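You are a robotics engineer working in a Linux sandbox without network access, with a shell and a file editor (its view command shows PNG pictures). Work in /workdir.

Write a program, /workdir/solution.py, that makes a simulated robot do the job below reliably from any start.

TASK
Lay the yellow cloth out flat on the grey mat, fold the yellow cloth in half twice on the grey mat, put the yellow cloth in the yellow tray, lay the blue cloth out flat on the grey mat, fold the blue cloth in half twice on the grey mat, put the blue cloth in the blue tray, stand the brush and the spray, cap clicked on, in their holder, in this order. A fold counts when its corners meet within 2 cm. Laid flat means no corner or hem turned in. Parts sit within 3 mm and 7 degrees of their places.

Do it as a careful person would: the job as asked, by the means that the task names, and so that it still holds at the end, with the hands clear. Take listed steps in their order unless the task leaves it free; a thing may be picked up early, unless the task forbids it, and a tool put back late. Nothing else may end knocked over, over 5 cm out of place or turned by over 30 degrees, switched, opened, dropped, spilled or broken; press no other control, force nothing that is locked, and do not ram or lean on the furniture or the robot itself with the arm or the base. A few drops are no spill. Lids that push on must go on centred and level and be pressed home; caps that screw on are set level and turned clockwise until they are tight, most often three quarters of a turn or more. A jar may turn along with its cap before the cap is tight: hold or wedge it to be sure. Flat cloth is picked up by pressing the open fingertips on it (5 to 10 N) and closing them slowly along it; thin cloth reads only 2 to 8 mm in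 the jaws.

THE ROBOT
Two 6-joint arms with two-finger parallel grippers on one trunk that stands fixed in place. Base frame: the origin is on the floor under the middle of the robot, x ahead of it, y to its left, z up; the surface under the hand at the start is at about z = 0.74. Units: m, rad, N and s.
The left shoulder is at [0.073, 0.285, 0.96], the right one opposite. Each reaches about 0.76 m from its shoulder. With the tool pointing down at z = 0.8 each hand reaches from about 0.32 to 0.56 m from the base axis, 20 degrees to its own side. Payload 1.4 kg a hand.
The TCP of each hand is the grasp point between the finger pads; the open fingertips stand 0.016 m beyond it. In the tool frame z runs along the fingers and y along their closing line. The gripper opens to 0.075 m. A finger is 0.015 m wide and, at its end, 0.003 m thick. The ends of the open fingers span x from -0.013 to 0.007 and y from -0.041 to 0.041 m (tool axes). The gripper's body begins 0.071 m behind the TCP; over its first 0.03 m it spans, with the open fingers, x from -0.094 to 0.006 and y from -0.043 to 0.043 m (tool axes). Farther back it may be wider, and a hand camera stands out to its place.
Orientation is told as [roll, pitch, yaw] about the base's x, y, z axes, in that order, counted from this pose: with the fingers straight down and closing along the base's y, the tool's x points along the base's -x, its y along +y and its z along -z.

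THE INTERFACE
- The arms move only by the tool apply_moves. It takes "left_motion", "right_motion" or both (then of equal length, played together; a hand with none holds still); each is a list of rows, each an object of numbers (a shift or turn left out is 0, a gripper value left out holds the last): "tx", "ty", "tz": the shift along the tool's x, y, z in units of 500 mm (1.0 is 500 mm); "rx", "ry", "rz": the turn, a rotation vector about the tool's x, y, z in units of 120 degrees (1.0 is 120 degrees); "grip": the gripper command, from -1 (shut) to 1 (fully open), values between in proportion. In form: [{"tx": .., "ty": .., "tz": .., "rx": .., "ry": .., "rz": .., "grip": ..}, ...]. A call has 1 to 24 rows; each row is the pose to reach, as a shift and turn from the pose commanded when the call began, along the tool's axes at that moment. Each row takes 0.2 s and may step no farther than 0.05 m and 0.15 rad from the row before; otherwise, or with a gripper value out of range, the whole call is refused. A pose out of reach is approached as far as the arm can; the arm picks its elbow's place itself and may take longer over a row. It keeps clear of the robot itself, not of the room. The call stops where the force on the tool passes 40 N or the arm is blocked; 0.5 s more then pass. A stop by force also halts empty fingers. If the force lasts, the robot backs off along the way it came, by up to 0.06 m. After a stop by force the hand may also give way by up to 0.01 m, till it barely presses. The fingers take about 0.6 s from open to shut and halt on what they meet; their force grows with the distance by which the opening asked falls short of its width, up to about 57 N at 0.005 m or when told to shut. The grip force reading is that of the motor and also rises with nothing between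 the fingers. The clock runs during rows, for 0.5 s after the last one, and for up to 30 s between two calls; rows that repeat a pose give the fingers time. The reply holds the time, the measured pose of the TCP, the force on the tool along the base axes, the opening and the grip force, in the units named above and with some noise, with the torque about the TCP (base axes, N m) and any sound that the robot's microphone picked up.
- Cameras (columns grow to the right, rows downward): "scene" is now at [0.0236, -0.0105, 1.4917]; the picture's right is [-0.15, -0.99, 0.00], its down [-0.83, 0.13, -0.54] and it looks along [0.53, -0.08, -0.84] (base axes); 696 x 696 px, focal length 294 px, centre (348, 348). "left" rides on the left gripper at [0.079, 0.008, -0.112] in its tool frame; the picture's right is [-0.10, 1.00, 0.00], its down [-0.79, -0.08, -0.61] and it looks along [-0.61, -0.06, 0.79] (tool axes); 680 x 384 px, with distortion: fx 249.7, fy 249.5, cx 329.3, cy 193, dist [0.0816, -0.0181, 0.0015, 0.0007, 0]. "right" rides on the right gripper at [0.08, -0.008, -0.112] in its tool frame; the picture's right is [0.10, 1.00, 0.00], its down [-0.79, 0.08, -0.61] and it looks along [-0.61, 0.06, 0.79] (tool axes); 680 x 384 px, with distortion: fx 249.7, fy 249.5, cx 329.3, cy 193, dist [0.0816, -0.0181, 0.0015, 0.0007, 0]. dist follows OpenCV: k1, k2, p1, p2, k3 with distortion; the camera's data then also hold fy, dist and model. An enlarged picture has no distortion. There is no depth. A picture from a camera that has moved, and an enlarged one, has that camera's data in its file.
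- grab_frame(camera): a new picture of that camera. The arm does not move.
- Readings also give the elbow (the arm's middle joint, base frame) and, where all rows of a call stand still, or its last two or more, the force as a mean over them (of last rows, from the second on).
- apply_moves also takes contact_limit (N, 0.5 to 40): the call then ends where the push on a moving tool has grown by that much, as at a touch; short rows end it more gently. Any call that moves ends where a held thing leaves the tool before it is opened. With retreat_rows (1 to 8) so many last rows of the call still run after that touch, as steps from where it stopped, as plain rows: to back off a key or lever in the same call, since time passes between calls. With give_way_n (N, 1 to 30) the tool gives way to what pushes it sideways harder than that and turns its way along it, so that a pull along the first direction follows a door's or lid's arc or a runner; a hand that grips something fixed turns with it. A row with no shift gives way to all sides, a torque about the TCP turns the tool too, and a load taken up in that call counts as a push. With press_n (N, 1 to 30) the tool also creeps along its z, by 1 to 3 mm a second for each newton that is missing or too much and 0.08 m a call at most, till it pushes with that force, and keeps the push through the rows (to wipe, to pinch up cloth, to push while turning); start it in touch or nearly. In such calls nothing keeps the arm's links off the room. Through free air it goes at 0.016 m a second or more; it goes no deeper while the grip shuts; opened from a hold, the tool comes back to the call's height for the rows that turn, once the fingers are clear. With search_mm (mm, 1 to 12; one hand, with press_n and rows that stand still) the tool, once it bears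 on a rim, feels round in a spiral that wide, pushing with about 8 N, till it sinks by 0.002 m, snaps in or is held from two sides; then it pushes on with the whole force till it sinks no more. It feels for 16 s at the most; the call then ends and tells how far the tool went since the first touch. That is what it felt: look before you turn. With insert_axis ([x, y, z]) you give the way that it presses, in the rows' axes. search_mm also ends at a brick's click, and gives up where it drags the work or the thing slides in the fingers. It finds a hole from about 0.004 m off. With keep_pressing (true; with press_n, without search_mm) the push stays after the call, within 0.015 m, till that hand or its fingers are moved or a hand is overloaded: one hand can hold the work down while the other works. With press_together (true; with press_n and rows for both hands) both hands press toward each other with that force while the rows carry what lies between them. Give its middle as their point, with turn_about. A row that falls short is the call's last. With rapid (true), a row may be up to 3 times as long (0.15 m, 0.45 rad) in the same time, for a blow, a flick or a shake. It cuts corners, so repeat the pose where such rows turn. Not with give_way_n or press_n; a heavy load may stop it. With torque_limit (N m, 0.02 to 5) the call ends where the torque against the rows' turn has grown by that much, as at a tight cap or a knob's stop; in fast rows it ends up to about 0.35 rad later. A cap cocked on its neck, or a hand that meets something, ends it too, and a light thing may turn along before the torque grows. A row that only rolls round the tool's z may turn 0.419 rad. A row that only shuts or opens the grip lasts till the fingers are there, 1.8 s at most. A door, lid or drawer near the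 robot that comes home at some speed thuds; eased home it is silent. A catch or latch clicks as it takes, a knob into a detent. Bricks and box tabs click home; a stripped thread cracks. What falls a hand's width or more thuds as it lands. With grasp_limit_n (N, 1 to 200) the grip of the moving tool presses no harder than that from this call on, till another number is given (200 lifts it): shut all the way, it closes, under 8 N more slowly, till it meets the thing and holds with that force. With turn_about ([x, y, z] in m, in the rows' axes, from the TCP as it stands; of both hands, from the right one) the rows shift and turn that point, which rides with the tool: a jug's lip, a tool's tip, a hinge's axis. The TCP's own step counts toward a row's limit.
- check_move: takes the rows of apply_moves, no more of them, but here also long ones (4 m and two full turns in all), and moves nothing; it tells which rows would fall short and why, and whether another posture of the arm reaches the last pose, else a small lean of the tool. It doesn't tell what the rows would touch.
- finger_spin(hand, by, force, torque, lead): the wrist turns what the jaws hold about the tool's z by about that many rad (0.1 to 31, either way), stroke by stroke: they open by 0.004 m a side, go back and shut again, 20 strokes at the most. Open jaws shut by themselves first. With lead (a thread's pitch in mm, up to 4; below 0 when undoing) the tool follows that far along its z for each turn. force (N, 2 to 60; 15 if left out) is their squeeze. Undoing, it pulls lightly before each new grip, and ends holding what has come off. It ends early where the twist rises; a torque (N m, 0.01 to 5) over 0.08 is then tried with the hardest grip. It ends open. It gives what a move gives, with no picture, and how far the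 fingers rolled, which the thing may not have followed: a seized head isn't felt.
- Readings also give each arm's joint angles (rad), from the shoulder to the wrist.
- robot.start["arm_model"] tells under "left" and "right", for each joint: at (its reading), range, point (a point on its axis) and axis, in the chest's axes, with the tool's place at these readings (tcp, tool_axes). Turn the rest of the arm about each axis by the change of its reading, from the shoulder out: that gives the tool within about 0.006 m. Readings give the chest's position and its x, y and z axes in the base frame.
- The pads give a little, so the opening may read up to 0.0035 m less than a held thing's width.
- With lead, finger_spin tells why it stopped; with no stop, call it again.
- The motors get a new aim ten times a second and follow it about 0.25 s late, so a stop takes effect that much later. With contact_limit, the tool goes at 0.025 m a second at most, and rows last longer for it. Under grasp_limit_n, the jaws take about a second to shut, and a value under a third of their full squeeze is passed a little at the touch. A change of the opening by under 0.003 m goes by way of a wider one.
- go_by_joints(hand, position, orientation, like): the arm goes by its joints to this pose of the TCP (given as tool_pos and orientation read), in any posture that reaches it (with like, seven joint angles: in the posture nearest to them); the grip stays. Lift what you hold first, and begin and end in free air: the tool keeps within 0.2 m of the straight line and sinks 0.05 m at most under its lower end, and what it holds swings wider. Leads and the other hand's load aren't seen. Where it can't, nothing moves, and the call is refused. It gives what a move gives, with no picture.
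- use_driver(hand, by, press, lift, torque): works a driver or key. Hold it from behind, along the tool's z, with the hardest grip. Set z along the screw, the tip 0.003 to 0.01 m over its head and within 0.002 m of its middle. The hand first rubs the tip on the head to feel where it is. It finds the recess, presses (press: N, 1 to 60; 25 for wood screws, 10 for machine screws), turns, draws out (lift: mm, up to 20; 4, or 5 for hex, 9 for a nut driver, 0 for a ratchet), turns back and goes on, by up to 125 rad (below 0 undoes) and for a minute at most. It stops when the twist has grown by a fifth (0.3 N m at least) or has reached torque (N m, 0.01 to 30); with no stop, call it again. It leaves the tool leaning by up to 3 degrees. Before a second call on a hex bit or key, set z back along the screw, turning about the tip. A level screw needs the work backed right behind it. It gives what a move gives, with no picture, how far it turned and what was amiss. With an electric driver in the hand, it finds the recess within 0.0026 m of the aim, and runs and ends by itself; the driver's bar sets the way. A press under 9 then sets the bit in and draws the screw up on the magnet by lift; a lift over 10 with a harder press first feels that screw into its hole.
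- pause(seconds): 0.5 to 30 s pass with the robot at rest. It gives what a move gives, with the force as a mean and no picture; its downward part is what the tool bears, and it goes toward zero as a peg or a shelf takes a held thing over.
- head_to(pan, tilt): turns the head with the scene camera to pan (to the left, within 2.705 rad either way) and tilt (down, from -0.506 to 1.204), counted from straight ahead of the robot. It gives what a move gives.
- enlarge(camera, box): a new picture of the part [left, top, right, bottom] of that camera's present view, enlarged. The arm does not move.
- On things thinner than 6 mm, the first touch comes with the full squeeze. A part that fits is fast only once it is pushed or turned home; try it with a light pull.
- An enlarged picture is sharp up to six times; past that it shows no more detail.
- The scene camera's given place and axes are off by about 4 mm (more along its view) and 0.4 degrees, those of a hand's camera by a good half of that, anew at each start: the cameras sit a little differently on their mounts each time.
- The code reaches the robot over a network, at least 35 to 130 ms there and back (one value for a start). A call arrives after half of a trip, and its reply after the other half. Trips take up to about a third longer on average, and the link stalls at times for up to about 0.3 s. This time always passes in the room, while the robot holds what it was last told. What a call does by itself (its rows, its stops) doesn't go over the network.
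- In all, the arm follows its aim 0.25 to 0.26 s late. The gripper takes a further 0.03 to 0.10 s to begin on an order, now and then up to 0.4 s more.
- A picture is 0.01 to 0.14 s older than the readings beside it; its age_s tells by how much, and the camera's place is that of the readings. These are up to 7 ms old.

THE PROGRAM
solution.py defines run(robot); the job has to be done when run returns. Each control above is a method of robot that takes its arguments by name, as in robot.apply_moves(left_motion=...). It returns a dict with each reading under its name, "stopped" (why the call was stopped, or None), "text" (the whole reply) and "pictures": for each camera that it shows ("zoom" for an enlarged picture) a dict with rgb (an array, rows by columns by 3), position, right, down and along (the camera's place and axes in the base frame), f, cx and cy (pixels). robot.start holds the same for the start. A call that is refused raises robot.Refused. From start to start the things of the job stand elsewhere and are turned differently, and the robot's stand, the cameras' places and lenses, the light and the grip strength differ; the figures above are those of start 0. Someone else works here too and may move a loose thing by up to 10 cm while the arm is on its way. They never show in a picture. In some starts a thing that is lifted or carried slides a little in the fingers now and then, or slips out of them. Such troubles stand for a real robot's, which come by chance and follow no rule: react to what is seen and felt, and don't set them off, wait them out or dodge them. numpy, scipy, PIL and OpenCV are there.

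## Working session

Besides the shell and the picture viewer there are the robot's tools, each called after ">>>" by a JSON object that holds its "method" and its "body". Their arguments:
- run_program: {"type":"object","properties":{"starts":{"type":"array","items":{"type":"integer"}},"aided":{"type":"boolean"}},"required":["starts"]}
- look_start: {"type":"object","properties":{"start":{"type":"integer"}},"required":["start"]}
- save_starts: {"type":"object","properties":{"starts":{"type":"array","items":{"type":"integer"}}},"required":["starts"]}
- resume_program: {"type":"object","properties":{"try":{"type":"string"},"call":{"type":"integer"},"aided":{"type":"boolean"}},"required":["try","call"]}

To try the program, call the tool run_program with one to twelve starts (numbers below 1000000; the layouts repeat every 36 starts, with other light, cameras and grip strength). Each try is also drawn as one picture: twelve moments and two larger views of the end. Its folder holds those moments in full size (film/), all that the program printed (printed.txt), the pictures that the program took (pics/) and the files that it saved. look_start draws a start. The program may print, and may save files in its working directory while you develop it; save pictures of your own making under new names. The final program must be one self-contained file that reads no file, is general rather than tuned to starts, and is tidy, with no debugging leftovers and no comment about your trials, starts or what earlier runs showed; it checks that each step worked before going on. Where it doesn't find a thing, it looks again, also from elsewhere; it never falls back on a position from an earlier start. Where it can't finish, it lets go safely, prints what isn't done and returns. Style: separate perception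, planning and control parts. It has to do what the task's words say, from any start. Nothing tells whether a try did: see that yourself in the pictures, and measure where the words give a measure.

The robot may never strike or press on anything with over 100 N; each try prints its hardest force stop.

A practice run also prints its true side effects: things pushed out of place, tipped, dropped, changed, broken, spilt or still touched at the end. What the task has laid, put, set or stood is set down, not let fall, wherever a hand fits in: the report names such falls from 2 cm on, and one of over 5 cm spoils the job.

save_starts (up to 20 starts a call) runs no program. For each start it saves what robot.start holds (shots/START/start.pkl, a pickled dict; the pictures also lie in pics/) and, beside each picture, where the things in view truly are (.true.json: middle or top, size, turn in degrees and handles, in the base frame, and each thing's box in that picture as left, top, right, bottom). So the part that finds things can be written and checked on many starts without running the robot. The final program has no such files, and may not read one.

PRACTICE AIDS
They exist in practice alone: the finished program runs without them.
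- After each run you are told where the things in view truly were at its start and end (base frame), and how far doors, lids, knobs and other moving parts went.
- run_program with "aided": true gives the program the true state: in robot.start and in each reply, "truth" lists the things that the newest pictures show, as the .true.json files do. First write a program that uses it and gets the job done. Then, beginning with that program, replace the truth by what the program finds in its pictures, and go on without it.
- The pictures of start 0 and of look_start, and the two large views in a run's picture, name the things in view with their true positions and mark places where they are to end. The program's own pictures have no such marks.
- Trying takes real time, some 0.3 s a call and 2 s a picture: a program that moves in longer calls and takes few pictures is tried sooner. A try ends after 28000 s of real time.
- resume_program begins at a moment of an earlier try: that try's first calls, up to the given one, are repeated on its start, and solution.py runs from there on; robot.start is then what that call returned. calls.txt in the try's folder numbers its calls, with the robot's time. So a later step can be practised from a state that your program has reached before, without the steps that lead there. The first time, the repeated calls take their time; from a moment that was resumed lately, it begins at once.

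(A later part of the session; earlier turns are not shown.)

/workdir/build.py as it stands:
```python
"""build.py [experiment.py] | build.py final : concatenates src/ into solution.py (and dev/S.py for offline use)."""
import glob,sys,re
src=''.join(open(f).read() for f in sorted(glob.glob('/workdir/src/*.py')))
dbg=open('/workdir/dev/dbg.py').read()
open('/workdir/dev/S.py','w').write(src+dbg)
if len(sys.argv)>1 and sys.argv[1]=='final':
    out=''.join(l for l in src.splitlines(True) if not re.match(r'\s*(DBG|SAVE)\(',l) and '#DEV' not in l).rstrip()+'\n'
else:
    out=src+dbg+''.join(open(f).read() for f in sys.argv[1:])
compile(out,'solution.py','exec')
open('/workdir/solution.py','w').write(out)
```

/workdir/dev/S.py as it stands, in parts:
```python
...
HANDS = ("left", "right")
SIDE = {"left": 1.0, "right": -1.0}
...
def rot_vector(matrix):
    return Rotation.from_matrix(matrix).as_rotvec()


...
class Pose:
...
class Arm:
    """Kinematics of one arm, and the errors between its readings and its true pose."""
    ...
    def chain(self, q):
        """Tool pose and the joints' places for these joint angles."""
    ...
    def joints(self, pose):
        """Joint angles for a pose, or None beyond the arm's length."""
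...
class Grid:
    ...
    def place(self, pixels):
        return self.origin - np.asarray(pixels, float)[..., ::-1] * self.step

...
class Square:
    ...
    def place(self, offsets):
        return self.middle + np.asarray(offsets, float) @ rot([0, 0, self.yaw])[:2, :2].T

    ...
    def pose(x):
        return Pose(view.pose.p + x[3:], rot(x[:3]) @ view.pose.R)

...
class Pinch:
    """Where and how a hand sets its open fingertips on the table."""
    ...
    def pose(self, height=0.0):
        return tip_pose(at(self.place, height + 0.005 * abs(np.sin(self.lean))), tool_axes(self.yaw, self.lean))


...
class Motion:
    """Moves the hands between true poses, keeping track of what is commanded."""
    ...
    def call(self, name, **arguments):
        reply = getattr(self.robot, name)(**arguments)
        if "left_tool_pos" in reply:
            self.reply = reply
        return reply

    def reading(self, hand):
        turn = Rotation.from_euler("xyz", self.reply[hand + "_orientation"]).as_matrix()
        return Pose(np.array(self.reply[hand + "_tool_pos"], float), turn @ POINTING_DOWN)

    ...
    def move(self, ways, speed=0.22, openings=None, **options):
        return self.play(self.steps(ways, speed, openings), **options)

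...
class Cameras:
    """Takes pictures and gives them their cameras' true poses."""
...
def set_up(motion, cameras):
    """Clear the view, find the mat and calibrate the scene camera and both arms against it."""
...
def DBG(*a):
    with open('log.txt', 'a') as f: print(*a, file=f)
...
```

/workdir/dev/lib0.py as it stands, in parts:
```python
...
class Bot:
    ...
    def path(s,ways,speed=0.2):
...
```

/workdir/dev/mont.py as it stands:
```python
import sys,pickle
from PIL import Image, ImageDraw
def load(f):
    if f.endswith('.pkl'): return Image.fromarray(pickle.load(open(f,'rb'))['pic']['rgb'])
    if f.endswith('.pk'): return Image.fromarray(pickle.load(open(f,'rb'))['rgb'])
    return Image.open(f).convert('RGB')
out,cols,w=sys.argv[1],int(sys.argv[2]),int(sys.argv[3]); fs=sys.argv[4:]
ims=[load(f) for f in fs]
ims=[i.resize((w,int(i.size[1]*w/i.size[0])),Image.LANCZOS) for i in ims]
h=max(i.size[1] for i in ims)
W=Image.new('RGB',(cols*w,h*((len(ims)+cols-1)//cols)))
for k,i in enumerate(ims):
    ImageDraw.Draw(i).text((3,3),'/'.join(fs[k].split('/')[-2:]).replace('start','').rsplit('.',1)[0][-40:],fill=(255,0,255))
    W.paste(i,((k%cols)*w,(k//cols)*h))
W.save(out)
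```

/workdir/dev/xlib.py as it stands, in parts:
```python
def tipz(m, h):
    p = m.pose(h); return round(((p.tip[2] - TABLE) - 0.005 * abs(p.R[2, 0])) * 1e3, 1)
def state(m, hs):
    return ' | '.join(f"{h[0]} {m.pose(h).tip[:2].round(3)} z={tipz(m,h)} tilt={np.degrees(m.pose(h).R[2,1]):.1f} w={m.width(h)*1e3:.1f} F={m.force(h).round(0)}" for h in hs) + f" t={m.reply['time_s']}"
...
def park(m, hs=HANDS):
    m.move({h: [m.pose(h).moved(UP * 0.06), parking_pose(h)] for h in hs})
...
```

```bash
cd /workdir && cut -c1-300 runs/013_start6/log.txt | tail -n +4; cut -c1-300 runs/013_start32/log.txt | tail -n +9; ls -l --time-style=full-iso runs/013_start6 | awk '{print $7,$9}' | cut -c1-8,19- | tr '\n' ' '; cd runs/013_start6; python3 ../../dev/mont.py /tmp/m.png 5 400 $(ls *.jpg | grep -v -e gap0.2[346])
```

```text
drag left Pinch(place=array([0.3247, 0.1492]), yaw=np.float64(-1.0471975511965974), lean=np.float64(0.10000000000000003), opening=0.04)
 settled l [0.324 0.15 ] z=3.6 tilt=-0.0 w=40.0 F=[ 2.  0. -0.] t=49.1
 pressed None l [0.325 0.15 ] z=0.2 tilt=-0.0 w=40.0 F=[-1.  3.  6.] t=50.3
 closed None l [0.326 0.149] z=-0.1 tilt=0.4 w=1.9 F=[-0.  1. 10.] t=58.5
 dragged l [ 0.429 -0.071] z=4.2 tilt=2.4 w=1.9 F=[2. 0. 1.] t=62.0
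 opened l [ 0.431 -0.072] z=4.2 tilt=2.8 w=45.2 F=[-2.  2.  4.] t=74.2
dragged area 552 [([0.398, 0.251], 0.93, 85, [68.0, 197.0]), ([0.268, 0.081], 0.28, 107, [140.0, 24.0]), ([0.408, -0.093], 0.71, 93, [47.0, 20.0]), ([0.571, 0.097], 0.83, 93, [217.0, 62.0])]
two 1.2458819715826372 {'left': Pinch(place=array([0.5431, 0.0945]), yaw=np.float64(-1.621306738522507), lean=np.float64(0.3000000000000001), opening=0.04), 'right': Pinch(place=array([ 0.4082, -0.0633]), yaw=np.float64(0.1038763618445504), lean=np.float64(0.10000000000000003), opening=0.04)} rel ya
 settled l [0.542 0.096] z=2.8 tilt=-0.2 w=40.2 F=[ 9. -3.  7.] | r [ 0.407 -0.063] z=3.3 tilt=-0.1 w=39.9 F=[-1. -2. -1.] t=86.4
 pressed None l [0.543 0.093] z=2.0 tilt=0.2 w=40.2 F=[-3.  2.  2.] | r [ 0.408 -0.062] z=1.8 tilt=-0.1 w=39.9 F=[-4. -3.  4.] t=87.6
   ! 56 apply_moves stopped in row 9 (left hand): the held thing left the tool; the commanded pose is now the measured one []
 closed stopped in row 9 (left hand): the held thing left the tool; the commanded pose is now the measured one l [0.552 0.084] z=2.9 tilt=1.8 w=3.4 F=[ 7. -3.  0.] | r [ 0.412 -0.059] z=3.2 tilt=0.3 w=3.7 F=[1. 2. 0.] t=100.8
lifted l [0.539 0.094] z=38.7 tilt=-0.9 w=1.6 F=[ 8. -3. -2.] | r [ 0.406 -0.063] z=40.9 tilt=-0.0 w=0.9 F=[ 0.  1. -3.] t=102.2
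hang l [0.335 0.103] z=274.4 tilt=-5.7 w=1.6 F=[ 4. -1.  1.] | r [ 0.334 -0.083] z=274.2 tilt=5.8 w=0.9 F=[ 3.  2. -0.] t=105.5
0.23 0.1755 0.1762 l [0.332 0.098] z=274.3 tilt=-7.3 w=1.6 F=[ 2. -1.  1.] | r [ 0.331 -0.079] z=273.9 tilt=7.4 w=0.9 F=[1. 2. 0.] t=106.3
0.24 0.1855 0.1871 l [0.331 0.103] z=275.6 tilt=-6.2 w=1.6 F=[-2.  1. -3.] | r [ 0.33  -0.084] z=275.7 tilt=6.2 w=0.9 F=[3. 2. 3.] t=107.4
0.25 0.1955 0.1949 l [0.332 0.107] z=274.5 tilt=-3.7 w=1.6 F=[-1.  1. -2.] | r [ 0.331 -0.088] z=273.7 tilt=3.9 w=0.9 F=[ 1. -0. -1.] t=108.4
0.26 0.2055 0.2002 l [0.332 0.11 ] z=275.1 tilt=0.0 w=1.6 F=[ 5. -2.  4.] | r [ 0.331 -0.091] z=274.2 tilt=0.1 w=0.9 F=[-0. -2. -3.] t=109.5
0.27 0.2155 0.2062 l [0.331 0.113] z=275.7 tilt=0.1 w=1.6 F=[ 3. -4.  3.] | r [ 0.331 -0.093] z=274.7 tilt=0.1 w=0.9 F=[3. 5. 2.] t=110.4
laid l [0.58  0.103] z=4.9 tilt=4.4 w=1.6 F=[-6.  2.  2.] | r [ 0.579 -0.084] z=6.1 tilt=-4.1 w=0.9 F=[-14.  -5.   2.] t=115.0
 opened l [0.583 0.105] z=4.7 tilt=5.0 w=45.2 F=[ 2. -1.  2.] | r [ 0.583 -0.086] z=5.5 tilt=-5.0 w=45.5 F=[ 0. -0.  1.] t=123.0
flat area 567 [([0.6, 0.109], 0.26, 109, [35.0, 14.0]), ([0.364, 0.141], 0.96, 88, [199.0, 252.0]), ([0.364, -0.112], 0.88, 92, [252.0, 193.0]), ([0.609, -0.096], 0.61, 93, [71.0, 35.0])]
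side 0.25294522664335356
two 1.0119288512538818 {'left': Pinch(place=array([0.3719, 0.1167]), yaw=np.float64(0.025244625887357763), lean=np.float64(0.10000000000000003), opening=0.04), 'right': Pinch(place=array([ 0.3716, -0.0882]), yaw=np.float64(0.02474082260927013), lean=np.float64(0.10000000000000003), opening=0.04)} re
 settled l [0.371 0.117] z=3.0 tilt=-0.1 w=40.2 F=[ 3. -1. -2.] | r [ 0.371 -0.089] z=3.6 tilt=-0.1 w=40.6 F=[-2. -2.  1.] t=135.4
 pressed None l [0.374 0.115] z=1.8 tilt=-0.5 w=40.2 F=[-3.  2.  2.] | r [ 0.371 -0.089] z=1.8 tilt=-0.1 w=40.6 F=[-2. -2.  5.] t=136.6
   ! 89 apply_moves stopped in row 9 (left hand): the held thing left the tool; the commanded pose is now the measured one []
 closed stopped in row 9 (left hand): the held thing left the tool; the commanded pose is now the measured one l [0.375 0.115] z=1.7 tilt=-0.5 w=3.9 F=[ 0. -0.  1.] | r [ 0.373 -0.085] z=3.3 tilt=0.6 w=3.4 F=[ 2.  1. -1.] t=145.7
folded l [0.598 0.11 ] z=14.5 tilt=-12.0 w=0.0 F=[-8.  2.  2.] | r [ 0.596 -0.084] z=11.2 tilt=12.7 w=1.3 F=[-14.  -5.   1.] t=149.7
 opened l [0.598 0.111] z=14.5 tilt=-11.9 w=44.9 F=[-5.  1.  1.] | r [ 0.598 -0.083] z=11.9 tilt=12.7 w=45.0 F=[-2.  0.  1.] t=152.2
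fold1 area 318 [([0.588, 0.117], 0.43, 102, [30.0, 17.0]), ([0.415, 0.012], 0.47, 101, [65.0, 128.0]), ([0.545, -0.13], 0.25, 103, [59.0, 71.0]), ([0.616, -0.118], 0.2, 95, [68.0, 23.0]), ([0.649, -0.083], 0.27, 77, [17.0, 22.0])]
 opened l [ 0.378 -0.079] z=3.0 tilt=-2.0 w=44.4 F=[-1.  3.  4.] t=63.7
   ! 46 apply_moves left hand out of reach, approached as far as the arm can row 1 (row 1: the arm can't take that pose from this posture; short by 0.012 m and 0.017 rad) []
dragged area 401 [([0.385, -0.107], 0.53, 97, [38.0, 47.0]), ([0.421, -0.038], 0.29, 66, [12.0, 102.0]), ([0.487, 0.039], 0.65, 99, [101.0, 50.0])]
two 1.4607024619161395 {'left': Pinch(place=array([0.4608, 0.0469]), yaw=np.float64(-2.0487780728047333), lean=np.float64(0.3000000000000001), opening=0.04), 'right': Pinch(place=array([ 0.3646, -0.0867]), yaw=np.float64(0.9603495423790804), lean=np.float64(0.3000000000000001), opening=0.04)} rel ya
 settled l [0.46  0.048] z=2.1 tilt=-0.1 w=39.8 F=[-4.  2. -1.] | r [ 0.364 -0.087] z=4.1 tilt=-0.0 w=39.9 F=[-1. -1.  3.] t=73.8
 pressed None l [0.46  0.047] z=1.9 tilt=0.1 w=39.8 F=[ 4. -3.  2.] | r [ 0.364 -0.087] z=1.7 tilt=-0.0 w=39.9 F=[-5. -3.  6.] t=75.1
 closed None l [0.459 0.044] z=1.1 tilt=0.5 w=2.0 F=[ 1.  0. 10.] | r [ 0.37 -0.08] z=1.2 tilt=0.1 w=2.1 F=[-2. -4. 10.] t=82.7
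lifted l [0.45 0.05] z=12.2 tilt=-2.3 w=2.0 F=[-6.  2. -1.] | r [ 0.356 -0.092] z=28.7 tilt=0.8 w=2.1 F=[ 0. -1. -2.] t=84.2
hang l [0.279 0.087] z=252.4 tilt=-5.9 w=2.0 F=[-0. -1.  0.] | r [ 0.28  -0.077] z=261.4 tilt=6.0 w=2.1 F=[4. 2. 2.] t=87.7
0.23 0.1961 0.1823 l [0.279 0.097] z=252.4 tilt=-2.7 w=2.0 F=[-1.  1. -3.] | r [ 0.278 -0.085] z=263.1 tilt=2.9 w=2.1 F=[-3. -4. -4.] t=89.0
0.24 0.2061 0.1857 l [0.28  0.099] z=253.1 tilt=0.8 w=2.0 F=[-2.  2. -4.] | r [ 0.279 -0.086] z=264.1 tilt=-0.2 w=2.1 F=[-2. -1. -3.] t=89.9
0.25 0.2161 0.1868 l [0.28 0.1 ] z=254.3 tilt=1.0 w=2.0 F=[ 4. -5.  2.] | r [ 0.279 -0.087] z=264.2 tilt=-0.2 w=2.1 F=[2. 5. 1.] t=90.9
0.26 0.2261 0.1887 l [0.282 0.1  ] z=255.9 tilt=1.5 w=2.0 F=[ 3. -5.  2.] | r [ 0.281 -0.088] z=264.3 tilt=-0.2 w=2.1 F=[3. 6. 2.] t=91.9
0.27 0.2361 0.1912 l [0.283 0.101] z=256.2 tilt=1.5 w=2.0 F=[ 5. -8.  3.] | r [ 0.281 -0.09 ] z=263.7 tilt=-0.3 w=2.1 F=[2. 8. 2.] t=92.9
   ! 72 apply_moves left hand out of reach, approached as far as the arm can row 19 (row 19: the arm can't take that pose from this posture; short by 0.007 m and 0.0 rad) []
laid l [0.526 0.101] z=-22.3 tilt=-0.8 w=2.0 F=[-3.  1.  2.] | r [ 0.524 -0.093] z=2.7 tilt=-0.4 w=2.1 F=[-12.  -4.   6.] t=97.7
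 opened l [0.552 0.097] z=3.3 tilt=4.7 w=44.4 F=[-1.  0.  6.] | r [ 0.523 -0.092] z=4.3 tilt=-0.2 w=44.9 F=[-0. -0.  0.] t=105.7
   ! 76 apply_moves left hand out of reach, approached as far as the arm can row 4 (row 4: the arm can't take that pose from this posture; short by 0.011 m and 0.017 rad) []
   ! 79 apply_moves left hand out of reach, approached as far as the arm can row 1 (row 1: the arm can't take that pose from this posture; short by 0.021 m and 0.0 rad) []
flat area 472 [([0.321, -0.06], 0.84, 92, [172.0, 205.0]), ([0.52, -0.105], 0.11, 123, [205.0, 17.0])]
  00:00:00 calls.txt 20:10:08 d001_heap.jpg 20:11:37 d002_dragged.pk 20:11:37 d003_dragged.jpg 20:11:37 d004_plan.jpg 20:12:33 d005_pinched_left.jpg 20:12:36 d006_pinched_right.jpg 20:12:56 d007_gap0.23.jpg 20:13:01 d008_gap0.24.jpg 20:13:07 d009_gap0.25.jpg 20:13:12 d010_gap0.26.jpg 20:13:16 d011_gap0.27.jpg 20:13:18 d012_taut_left.jpg 20:13:20 d013_taut_right.jpg 20:13:38 d014_laid_left.jpg 20:13:39 d015_laid_right.jpg 20:14:04 d016_released_left.jpg 20:14:06 d017_released_right.jpg 20:14:11 d018_flat.pk 20:14:11 d019_flat.jpg 20:14:12 d020_plan.jpg 20:14:58 d021_pinched_left.jpg 20:15:00 d022_pinched_right.jpg 20:15:14 d023_folded_left.jpg 20:15:16 d024_folded_right.jpg 20:15:27 d025_released_left.jpg 20:15:28 d026_released_right.jpg 20:15:34 d027_fold1.pk 20:15:34 d028_fold1.jpg 20:15:47 film 00:00:00 film.png 20:15:34 log.txt 20:15:34 pics 20:08:44 printed.txt 20:08:43 solution.py 
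```

View /tmp/m.png

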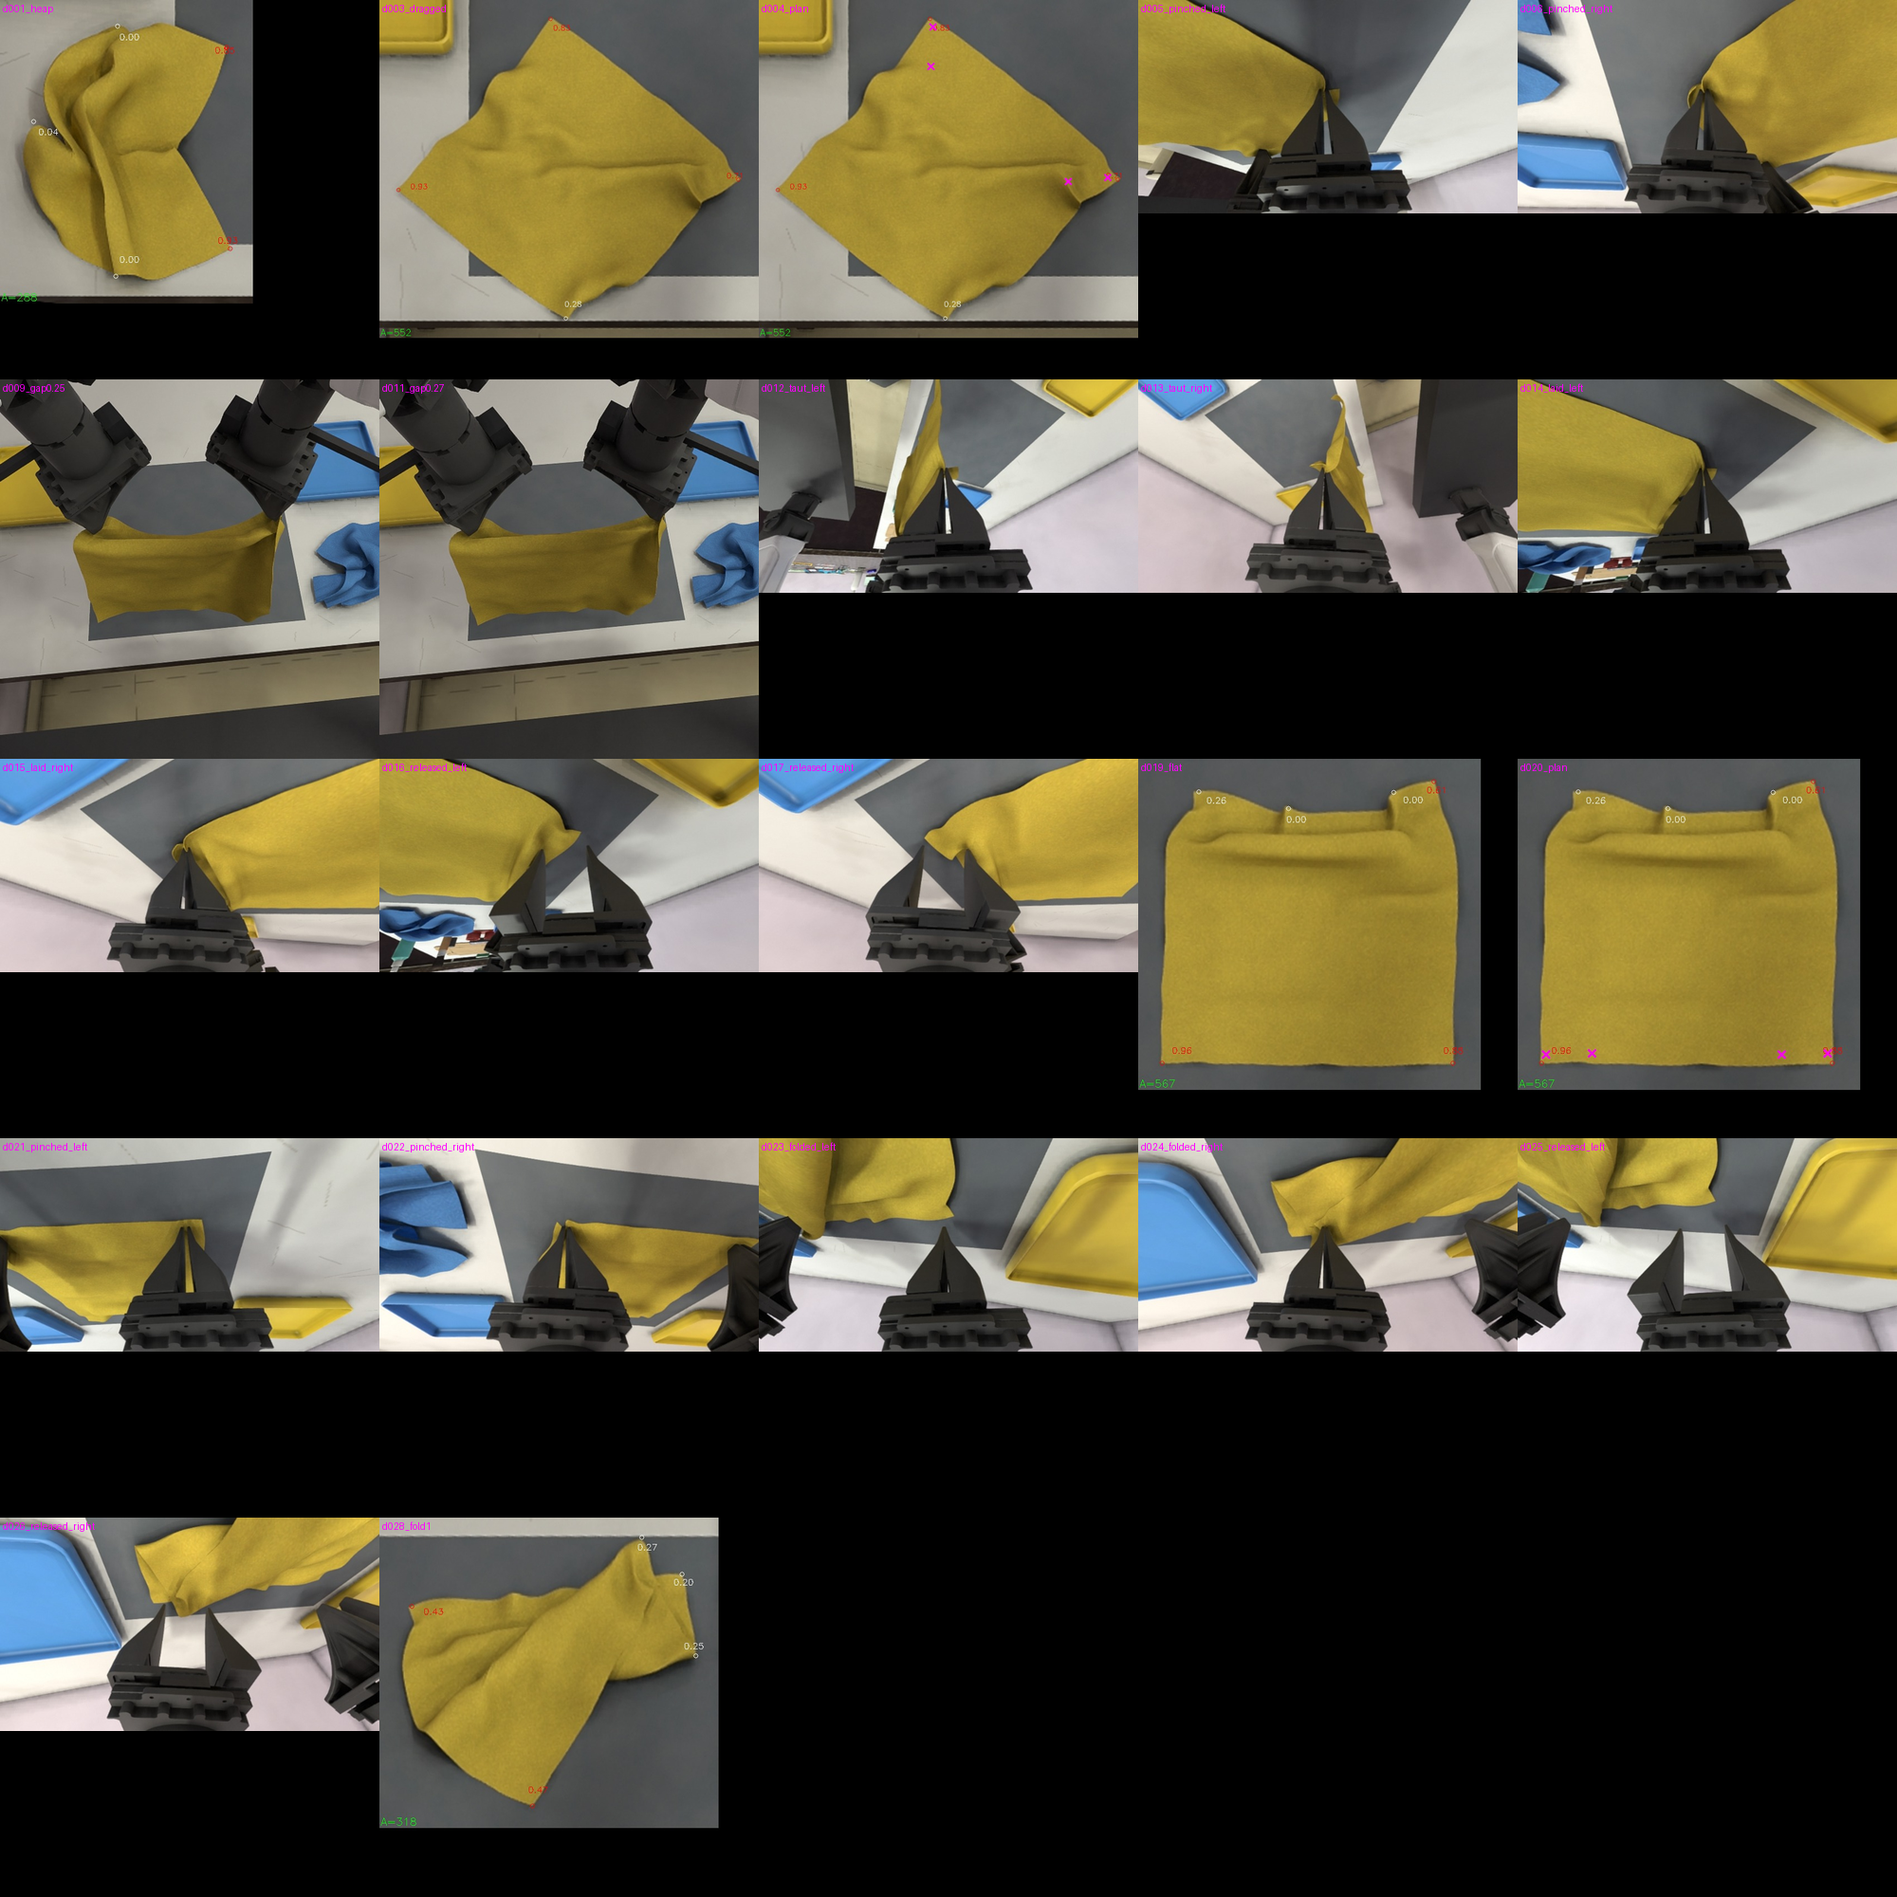

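```bash
cd /workdir
cat > dev/e3.py <<'E'
def run(robot):
    m=Motion(robot); c=Cameras(m); mat=set_up(m,c); D=[]
    def rec(h,tag):
        r=m.call('pause',seconds=0.5)
        D.append((h,tag,(m.command[h].p,m.command[h].R),(m.reading(h).p,m.reading(h).R),np.array(r[h+'_force']),np.array(r[h+'_torque']),tipz(m,h)))
    for h in HANDS:
        for off,yaw,lean in (([-0.12,0.1],-0.3,0.1),([0.08,0.05],-0.4,0.5),([-0.02,0.0],-1.57,0.4)):
            P=Pinch(mat.place([off[0],off[1]*SIDE[h]]),yaw*SIDE[h],lean)
            m.move({h:[P.pose(0.05)]},openings={h:0.04}); rec(h,'air')
            for z in (0.01,0.004,-0.002,-0.008,-0.014,-0.02,-0.008,0.004,0.02):
                m.move({h:[P.pose(z)]},speed=0.12); rec(h,z); DBG(z,state(m,[h]))
        park(m,[h])
    _pk.dump(D,open('stiff.pk','wb'))
E
python3 build.py dev/xlib.py dev/e3.py
```

```text
(no output)
```

>>> {"method": "run_program", "body": {"starts": [32,6]}}

```text
start 32: the program ran to its end; ended at 176 s after 158 calls; force stops 0; side effects: none; picture: runs/014_start32/film.png
truly, at the start (base frame, m): yellow cloth middle [0.34, 0.223, 0.754]; grey mat top [0.433, 0.01, 0.74], turned -90.0 degrees; yellow tray top [0.573, 0.282, 0.744], turned -90.0 degrees; blue cloth middle [0.356, -0.299, 0.756]; blue tray top [0.573, -0.262, 0.744], turned -90.0 degrees; screen spray middle [0.278, -0.471, 0.786], turned -101.0 degrees; dust brush middle [0.353, -0.389, 0.787], turned -68.0 degrees; spray cap middle [0.279, -0.333, 0.754], turned -87.0 degrees; parcel box right front ear middle [0.297, -0.701, 0.741], turned to -0.0 degrees (shut 90.0, open 0.0); parcel box inner wall middle [0.418, -0.648, 0.741], turned to -0.0 degrees (shut 90.0, open 0.0); mended phone middle [0.468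, -0.565, 0.748], turned -174.0 degrees; parcel box wall top middle [0.418, -0.675, 0.741], turned to -0.0 degrees (shut 90.0, open 0.0); parcel box front wall middle [0.418, -0.703, 0.741], turned to -0.0 degrees (shut 90.0, open 0.0); parcel box right side middle [0.297, -0.793, 0.741], turned to 0.0 degrees (shut 90.0, open 0.0); parcel box middle [0.418, -0.793, 0.741], turned -180.0 degrees; parcel box left front ear middle [0.539, -0.701, 0.741], turned to -0.0 degrees (shut 90.0, open 0.0)
truly, at the end (base frame, m): yellow cloth middle [0.34, 0.223, 0.754]; grey mat top [0.433, 0.01, 0.74], turned -90.0 degrees; yellow tray top [0.573, 0.282, 0.744], turned -90.0 degrees; blue cloth middle [0.356, -0.299, 0.756]; blue tray top [0.573, -0.262, 0.744], turned -90.0 degrees; screen spray middle [0.278, -0.471, 0.786], turned -101.0 degrees; dust brush middle [0.353, -0.389, 0.787], turned -68.0 degrees; spray cap middle [0.279, -0.333, 0.754], turned -87.0 degrees
truly, parts that move: parcel box right front ear turns from 90 (shut) to 0 (open) degrees: -0 at the start, -0 to -0 on the way, -0 at the end; parcel box inner wall turns from 90 (shut) to 0 (open) degrees: -0 at the start, -0 to -0 on the way, -0 at the end; parcel box wall top turns from 90 (shut) to 0 (open) degrees: -0 at the start, -0 to -0 on the way, -0 at the end; parcel box front wall turns from 90 (shut) to 0 (open) degrees: -0 at the start, -0 to -0 on the way, -0 at the end; parcel box right side turns from 90 (shut) to 0 (open) degrees: 0 at the start, 0 to 0 on the way, 0 at the end; parcel box left front ear turns from 90 (shut) to 0 (open) degrees: -0 at the start, -0 to -0 on the way, -0 at the end

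start 6: the program ran to its end; ended at 174 s after 158 calls; force stops 0; side effects: none; picture: runs/014_start6/film.png
truly, at the start (base frame, m): yellow cloth middle [0.398, 0.229, 0.755]; grey mat top [0.483, 0.01, 0.74], turned -90.0 degrees; blue cloth middle [0.39, -0.273, 0.752]; blue tray top [0.623, -0.262, 0.744], turned -90.0 degrees; screen spray middle [0.327, -0.4, 0.786], turned -65.0 degrees; dust brush middle [0.405, -0.441, 0.787], turned -131.0 degrees; spray cap middle [0.411, -0.517, 0.754], turned -166.0 degrees; parcel box right front ear middle [0.347, -0.701, 0.741], turned to -0.0 degrees (shut 90.0, open 0.0); parcel box inner wall middle [0.468, -0.648, 0.741], turned to -0.0 degrees (shut 90.0, open 0.0); parcel box wall top middle [0.468, -0.675, 0.741], turned to -0.0 degrees (shut 90.0, open 0.0); mended phone middle [0.518, -0.565, 0.748], turned -174.0 degrees; parcel box right side middle [0.347, -0.793, 0.741], turned to 0.0 degrees (shut 90.0, open 0.0); parcel box front wall middle [0.468, -0.703, 0.741], turned to -0.0 degrees (shut 90.0, open 0.0); parcel box middle [0.468, -0.793, 0.741], turned -180.0 degrees
truly, at the end (base frame, m): yellow cloth middle [0.398, 0.229, 0.755]; grey mat top [0.483, 0.01, 0.74], turned -90.0 degrees; yellow tray top [0.623, 0.282, 0.744], turned -90.0 degrees; blue cloth middle [0.39, -0.273, 0.752]; blue tray top [0.623, -0.262, 0.744], turned -90.0 degrees; screen spray middle [0.327, -0.4, 0.786], turned -65.0 degrees; dust brush middle [0.405, -0.441, 0.787], turned -131.0 degrees; spray cap middle [0.411, -0.517, 0.754], turned -166.0 degrees
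truly, parts that move: parcel box right front ear turns from 90 (shut) to 0 (open) degrees: -0 at the start, -0 to -0 on the way, -0 at the end; parcel box inner wall turns from 90 (shut) to 0 (open) degrees: -0 at the start, -0 to -0 on the way, -0 at the end; parcel box wall top turns from 90 (shut) to 0 (open) degrees: -0 at the start, -0 to -0 on the way, -0 at the end; parcel box right side turns from 90 (shut) to 0 (open) degrees: 0 at the start, 0 to 0 on the way, 0 at the end; parcel box front wall turns from 90 (shut) to 0 (open) degrees: -0 at the start, -0 to -0 on the way, -0 at the end
```

```bash
cd /workdir && head -30 runs/014_start6/log.txt; cat > /tmp/t.py <<'E'
import sys,pickle; sys.path.insert(0,'/workdir/dev')
from S import *
def jac(arm,q):
    p0=arm.chain(q)[0]; J=np.zeros((6,6))
    for k in range(6):
        p=arm.chain(q+1e-5*np.eye(6)[k])[0]; J[:,k]=np.r_[p.p-p0.p,rot_vector(p.R@p0.R.T)]/1e-5
    return J
for st in (32,6):
  D=pickle.load(open(f'/workdir/runs/014_start{st}/stiff.pk','rb'))
  for hand in HANDS:
    arm=Arm(hand); X=[];Y=[];air=[]
    for h,tag,c,r,F,T,z in D:
        if h!=hand: continue
        q=arm.joints(Pose(*r)); dq=arm.joints(Pose(*c))-q; X.append(dq); Y.append(-jac(arm,q).T@np.r_[F,T]); air.append(z>1.5)
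    X,Y,air=np.array(X),np.array(Y),np.array(air)
    k=[np.polyfit(X[:,j],Y[:,j],1) for j in range(6)]
    print(st,hand,'k',np.array(k)[:,0].round(1),'b',np.array(k)[:,1].round(2),'res',np.array([np.std(Y[:,j]-np.polyval(k[j],X[:,j])) for j in range(6)]).round(2),'air tau',abs(Y[air]).max(0).round(2),'air dq',np.degrees(abs(X[air]).max(0)).round(2))
E
python3 /tmp/t.py
```

```text
left 7 sightings, last err [-0.33 -0.14 -0.02] [-0.4  0.2 -0.2] True
right 7 sightings, last err [ 0.2  -0.26  0.  ] [-0.9  0.3 -0.6] True
0.01 l [0.365 0.11 ] z=14.9 tilt=0.1 w=40.1 F=[0. 1. 2.] t=49.6
0.004 l [0.364 0.11 ] z=8.0 tilt=0.1 w=40.1 F=[-1.  1.  3.] t=51.5
-0.002 l [0.365 0.11 ] z=2.2 tilt=0.1 w=40.1 F=[ 1. -0.  2.] t=53.5
-0.008 l [0.365 0.11 ] z=-0.8 tilt=0.1 w=39.8 F=[1. 1. 4.] t=55.4
-0.014 l [0.365 0.109] z=-1.2 tilt=0.1 w=39.8 F=[-2.  2.  7.] t=57.3
-0.02 l [0.365 0.109] z=-1.6 tilt=0.0 w=39.5 F=[-2.  2. 10.] t=59.2
-0.008 l [0.365 0.109] z=-0.5 tilt=0.0 w=39.6 F=[1. 0. 5.] t=61.1
0.004 l [0.361 0.112] z=0.7 tilt=0.3 w=40.0 F=[ 4. -2. -2.] t=62.9
0.02 l [0.357 0.114] z=14.3 tilt=0.5 w=40.0 F=[ 1. -0. -2.] t=64.9
0.01 l [0.562 0.058] z=18.0 tilt=0.1 w=40.0 F=[ 0. -0.  1.] t=69.6
0.004 l [0.562 0.059] z=10.6 tilt=0.1 w=40.0 F=[-1. -0.  1.] t=71.5
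-0.002 l [0.562 0.058] z=4.7 tilt=0.1 w=40.0 F=[-1. -1.  1.] t=73.4
-0.008 l [0.563 0.058] z=1.1 tilt=0.1 w=40.0 F=[-1.  1.  3.] t=75.3
-0.014 l [0.563 0.058] z=0.7 tilt=-0.0 w=40.0 F=[-2.  1.  4.] t=77.2
-0.02 l [0.563 0.058] z=0.4 tilt=-0.0 w=39.9 F=[-4.  2.  7.] t=79.0
-0.008 l [0.564 0.058] z=1.1 tilt=-0.1 w=40.0 F=[-1. -0.  4.] t=81.0
0.004 l [0.563 0.058] z=2.0 tilt=-0.1 w=40.0 F=[-0. -0. -1.] t=82.8
0.02 l [0.555 0.062] z=6.4 tilt=0.0 w=40.0 F=[ 1. -1. -3.] t=84.8
0.01 l [0.465 0.009] z=16.5 tilt=0.9 w=40.0 F=[ 0. -0.  2.] t=90.4
0.004 l [0.464 0.01 ] z=10.1 tilt=0.7 w=40.0 F=[0. 1. 3.] t=92.3
-0.002 l [0.464 0.01 ] z=4.1 tilt=0.7 w=40.0 F=[0. 1. 1.] t=94.2
-0.008 l [0.464 0.01 ] z=0.8 tilt=0.7 w=40.0 F=[1. 0. 2.] t=96.0
-0.014 l [0.464 0.01 ] z=0.2 tilt=0.7 w=40.1 F=[-2.  2.  5.] t=98.0
-0.02 l [0.464 0.01 ] z=-0.1 tilt=0.7 w=40.1 F=[-1.  2.  8.] t=99.8
-0.008 l [0.464 0.01 ] z=0.7 tilt=0.7 w=40.0 F=[ 0. -0.  3.] t=101.8
0.004 l [0.463 0.01 ] z=1.7 tilt=0.5 w=40.0 F=[-0. -1. -1.] t=103.7
0.02 l [0.457 0.015] z=8.5 tilt=-1.1 w=40.0 F=[-0.  0. -2.] t=105.6
0.01 r [ 0.364 -0.09 ] z=13.0 tilt=0.1 w=39.9 F=[-1. -2.  2.] t=114.8
32 left k [36.1 66.5 35.7 21.7 15.1 13.2] b [ 0.01 -0.03  0.03  0.01  0.    0.03] res [0.19 0.37 0.56 0.35 0.08 0.04] air tau [0.41 1.63 1.94 1.55 0.24 0.09] air dq [0.29 0.96 0.86 0.92 0.54 0.34]
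32 right k [58.7 69.  54.5 17.2  3.3  7.5] b [ 0.1  -0.2   0.26 -0.02 -0.02  0.02] res [0.25 0.4  0.37 0.27 0.13 0.05] air tau [0.57 1.3  0.97 0.61 0.27 0.1 ] air dq [0.46 0.96 0.87 1.27 0.46 0.44]
6 left k [76.  57.8 70.9 11.6 18.7 10.7] b [ 0.02  0.06  0.25 -0.04  0.06 -0.01] res [0.26 0.55 0.43 0.39 0.09 0.04] air tau [0.61 1.33 1.54 1.17 0.23 0.08] air dq [0.17 1.24 0.97 1.01 0.46 0.28]
6 right k [24.4 68.7 60.1 11.6 -6.5  6.3] b [ 0.11 -0.17  0.71 -0.13 -0.1   0.02] res [0.29 0.54 0.58 0.46 0.08 0.03] air tau [0.75 2.93 1.78 1.39 0.22 0.13] air dq [0.22 1.85 1.55 1.3  0.48 0.54]
```

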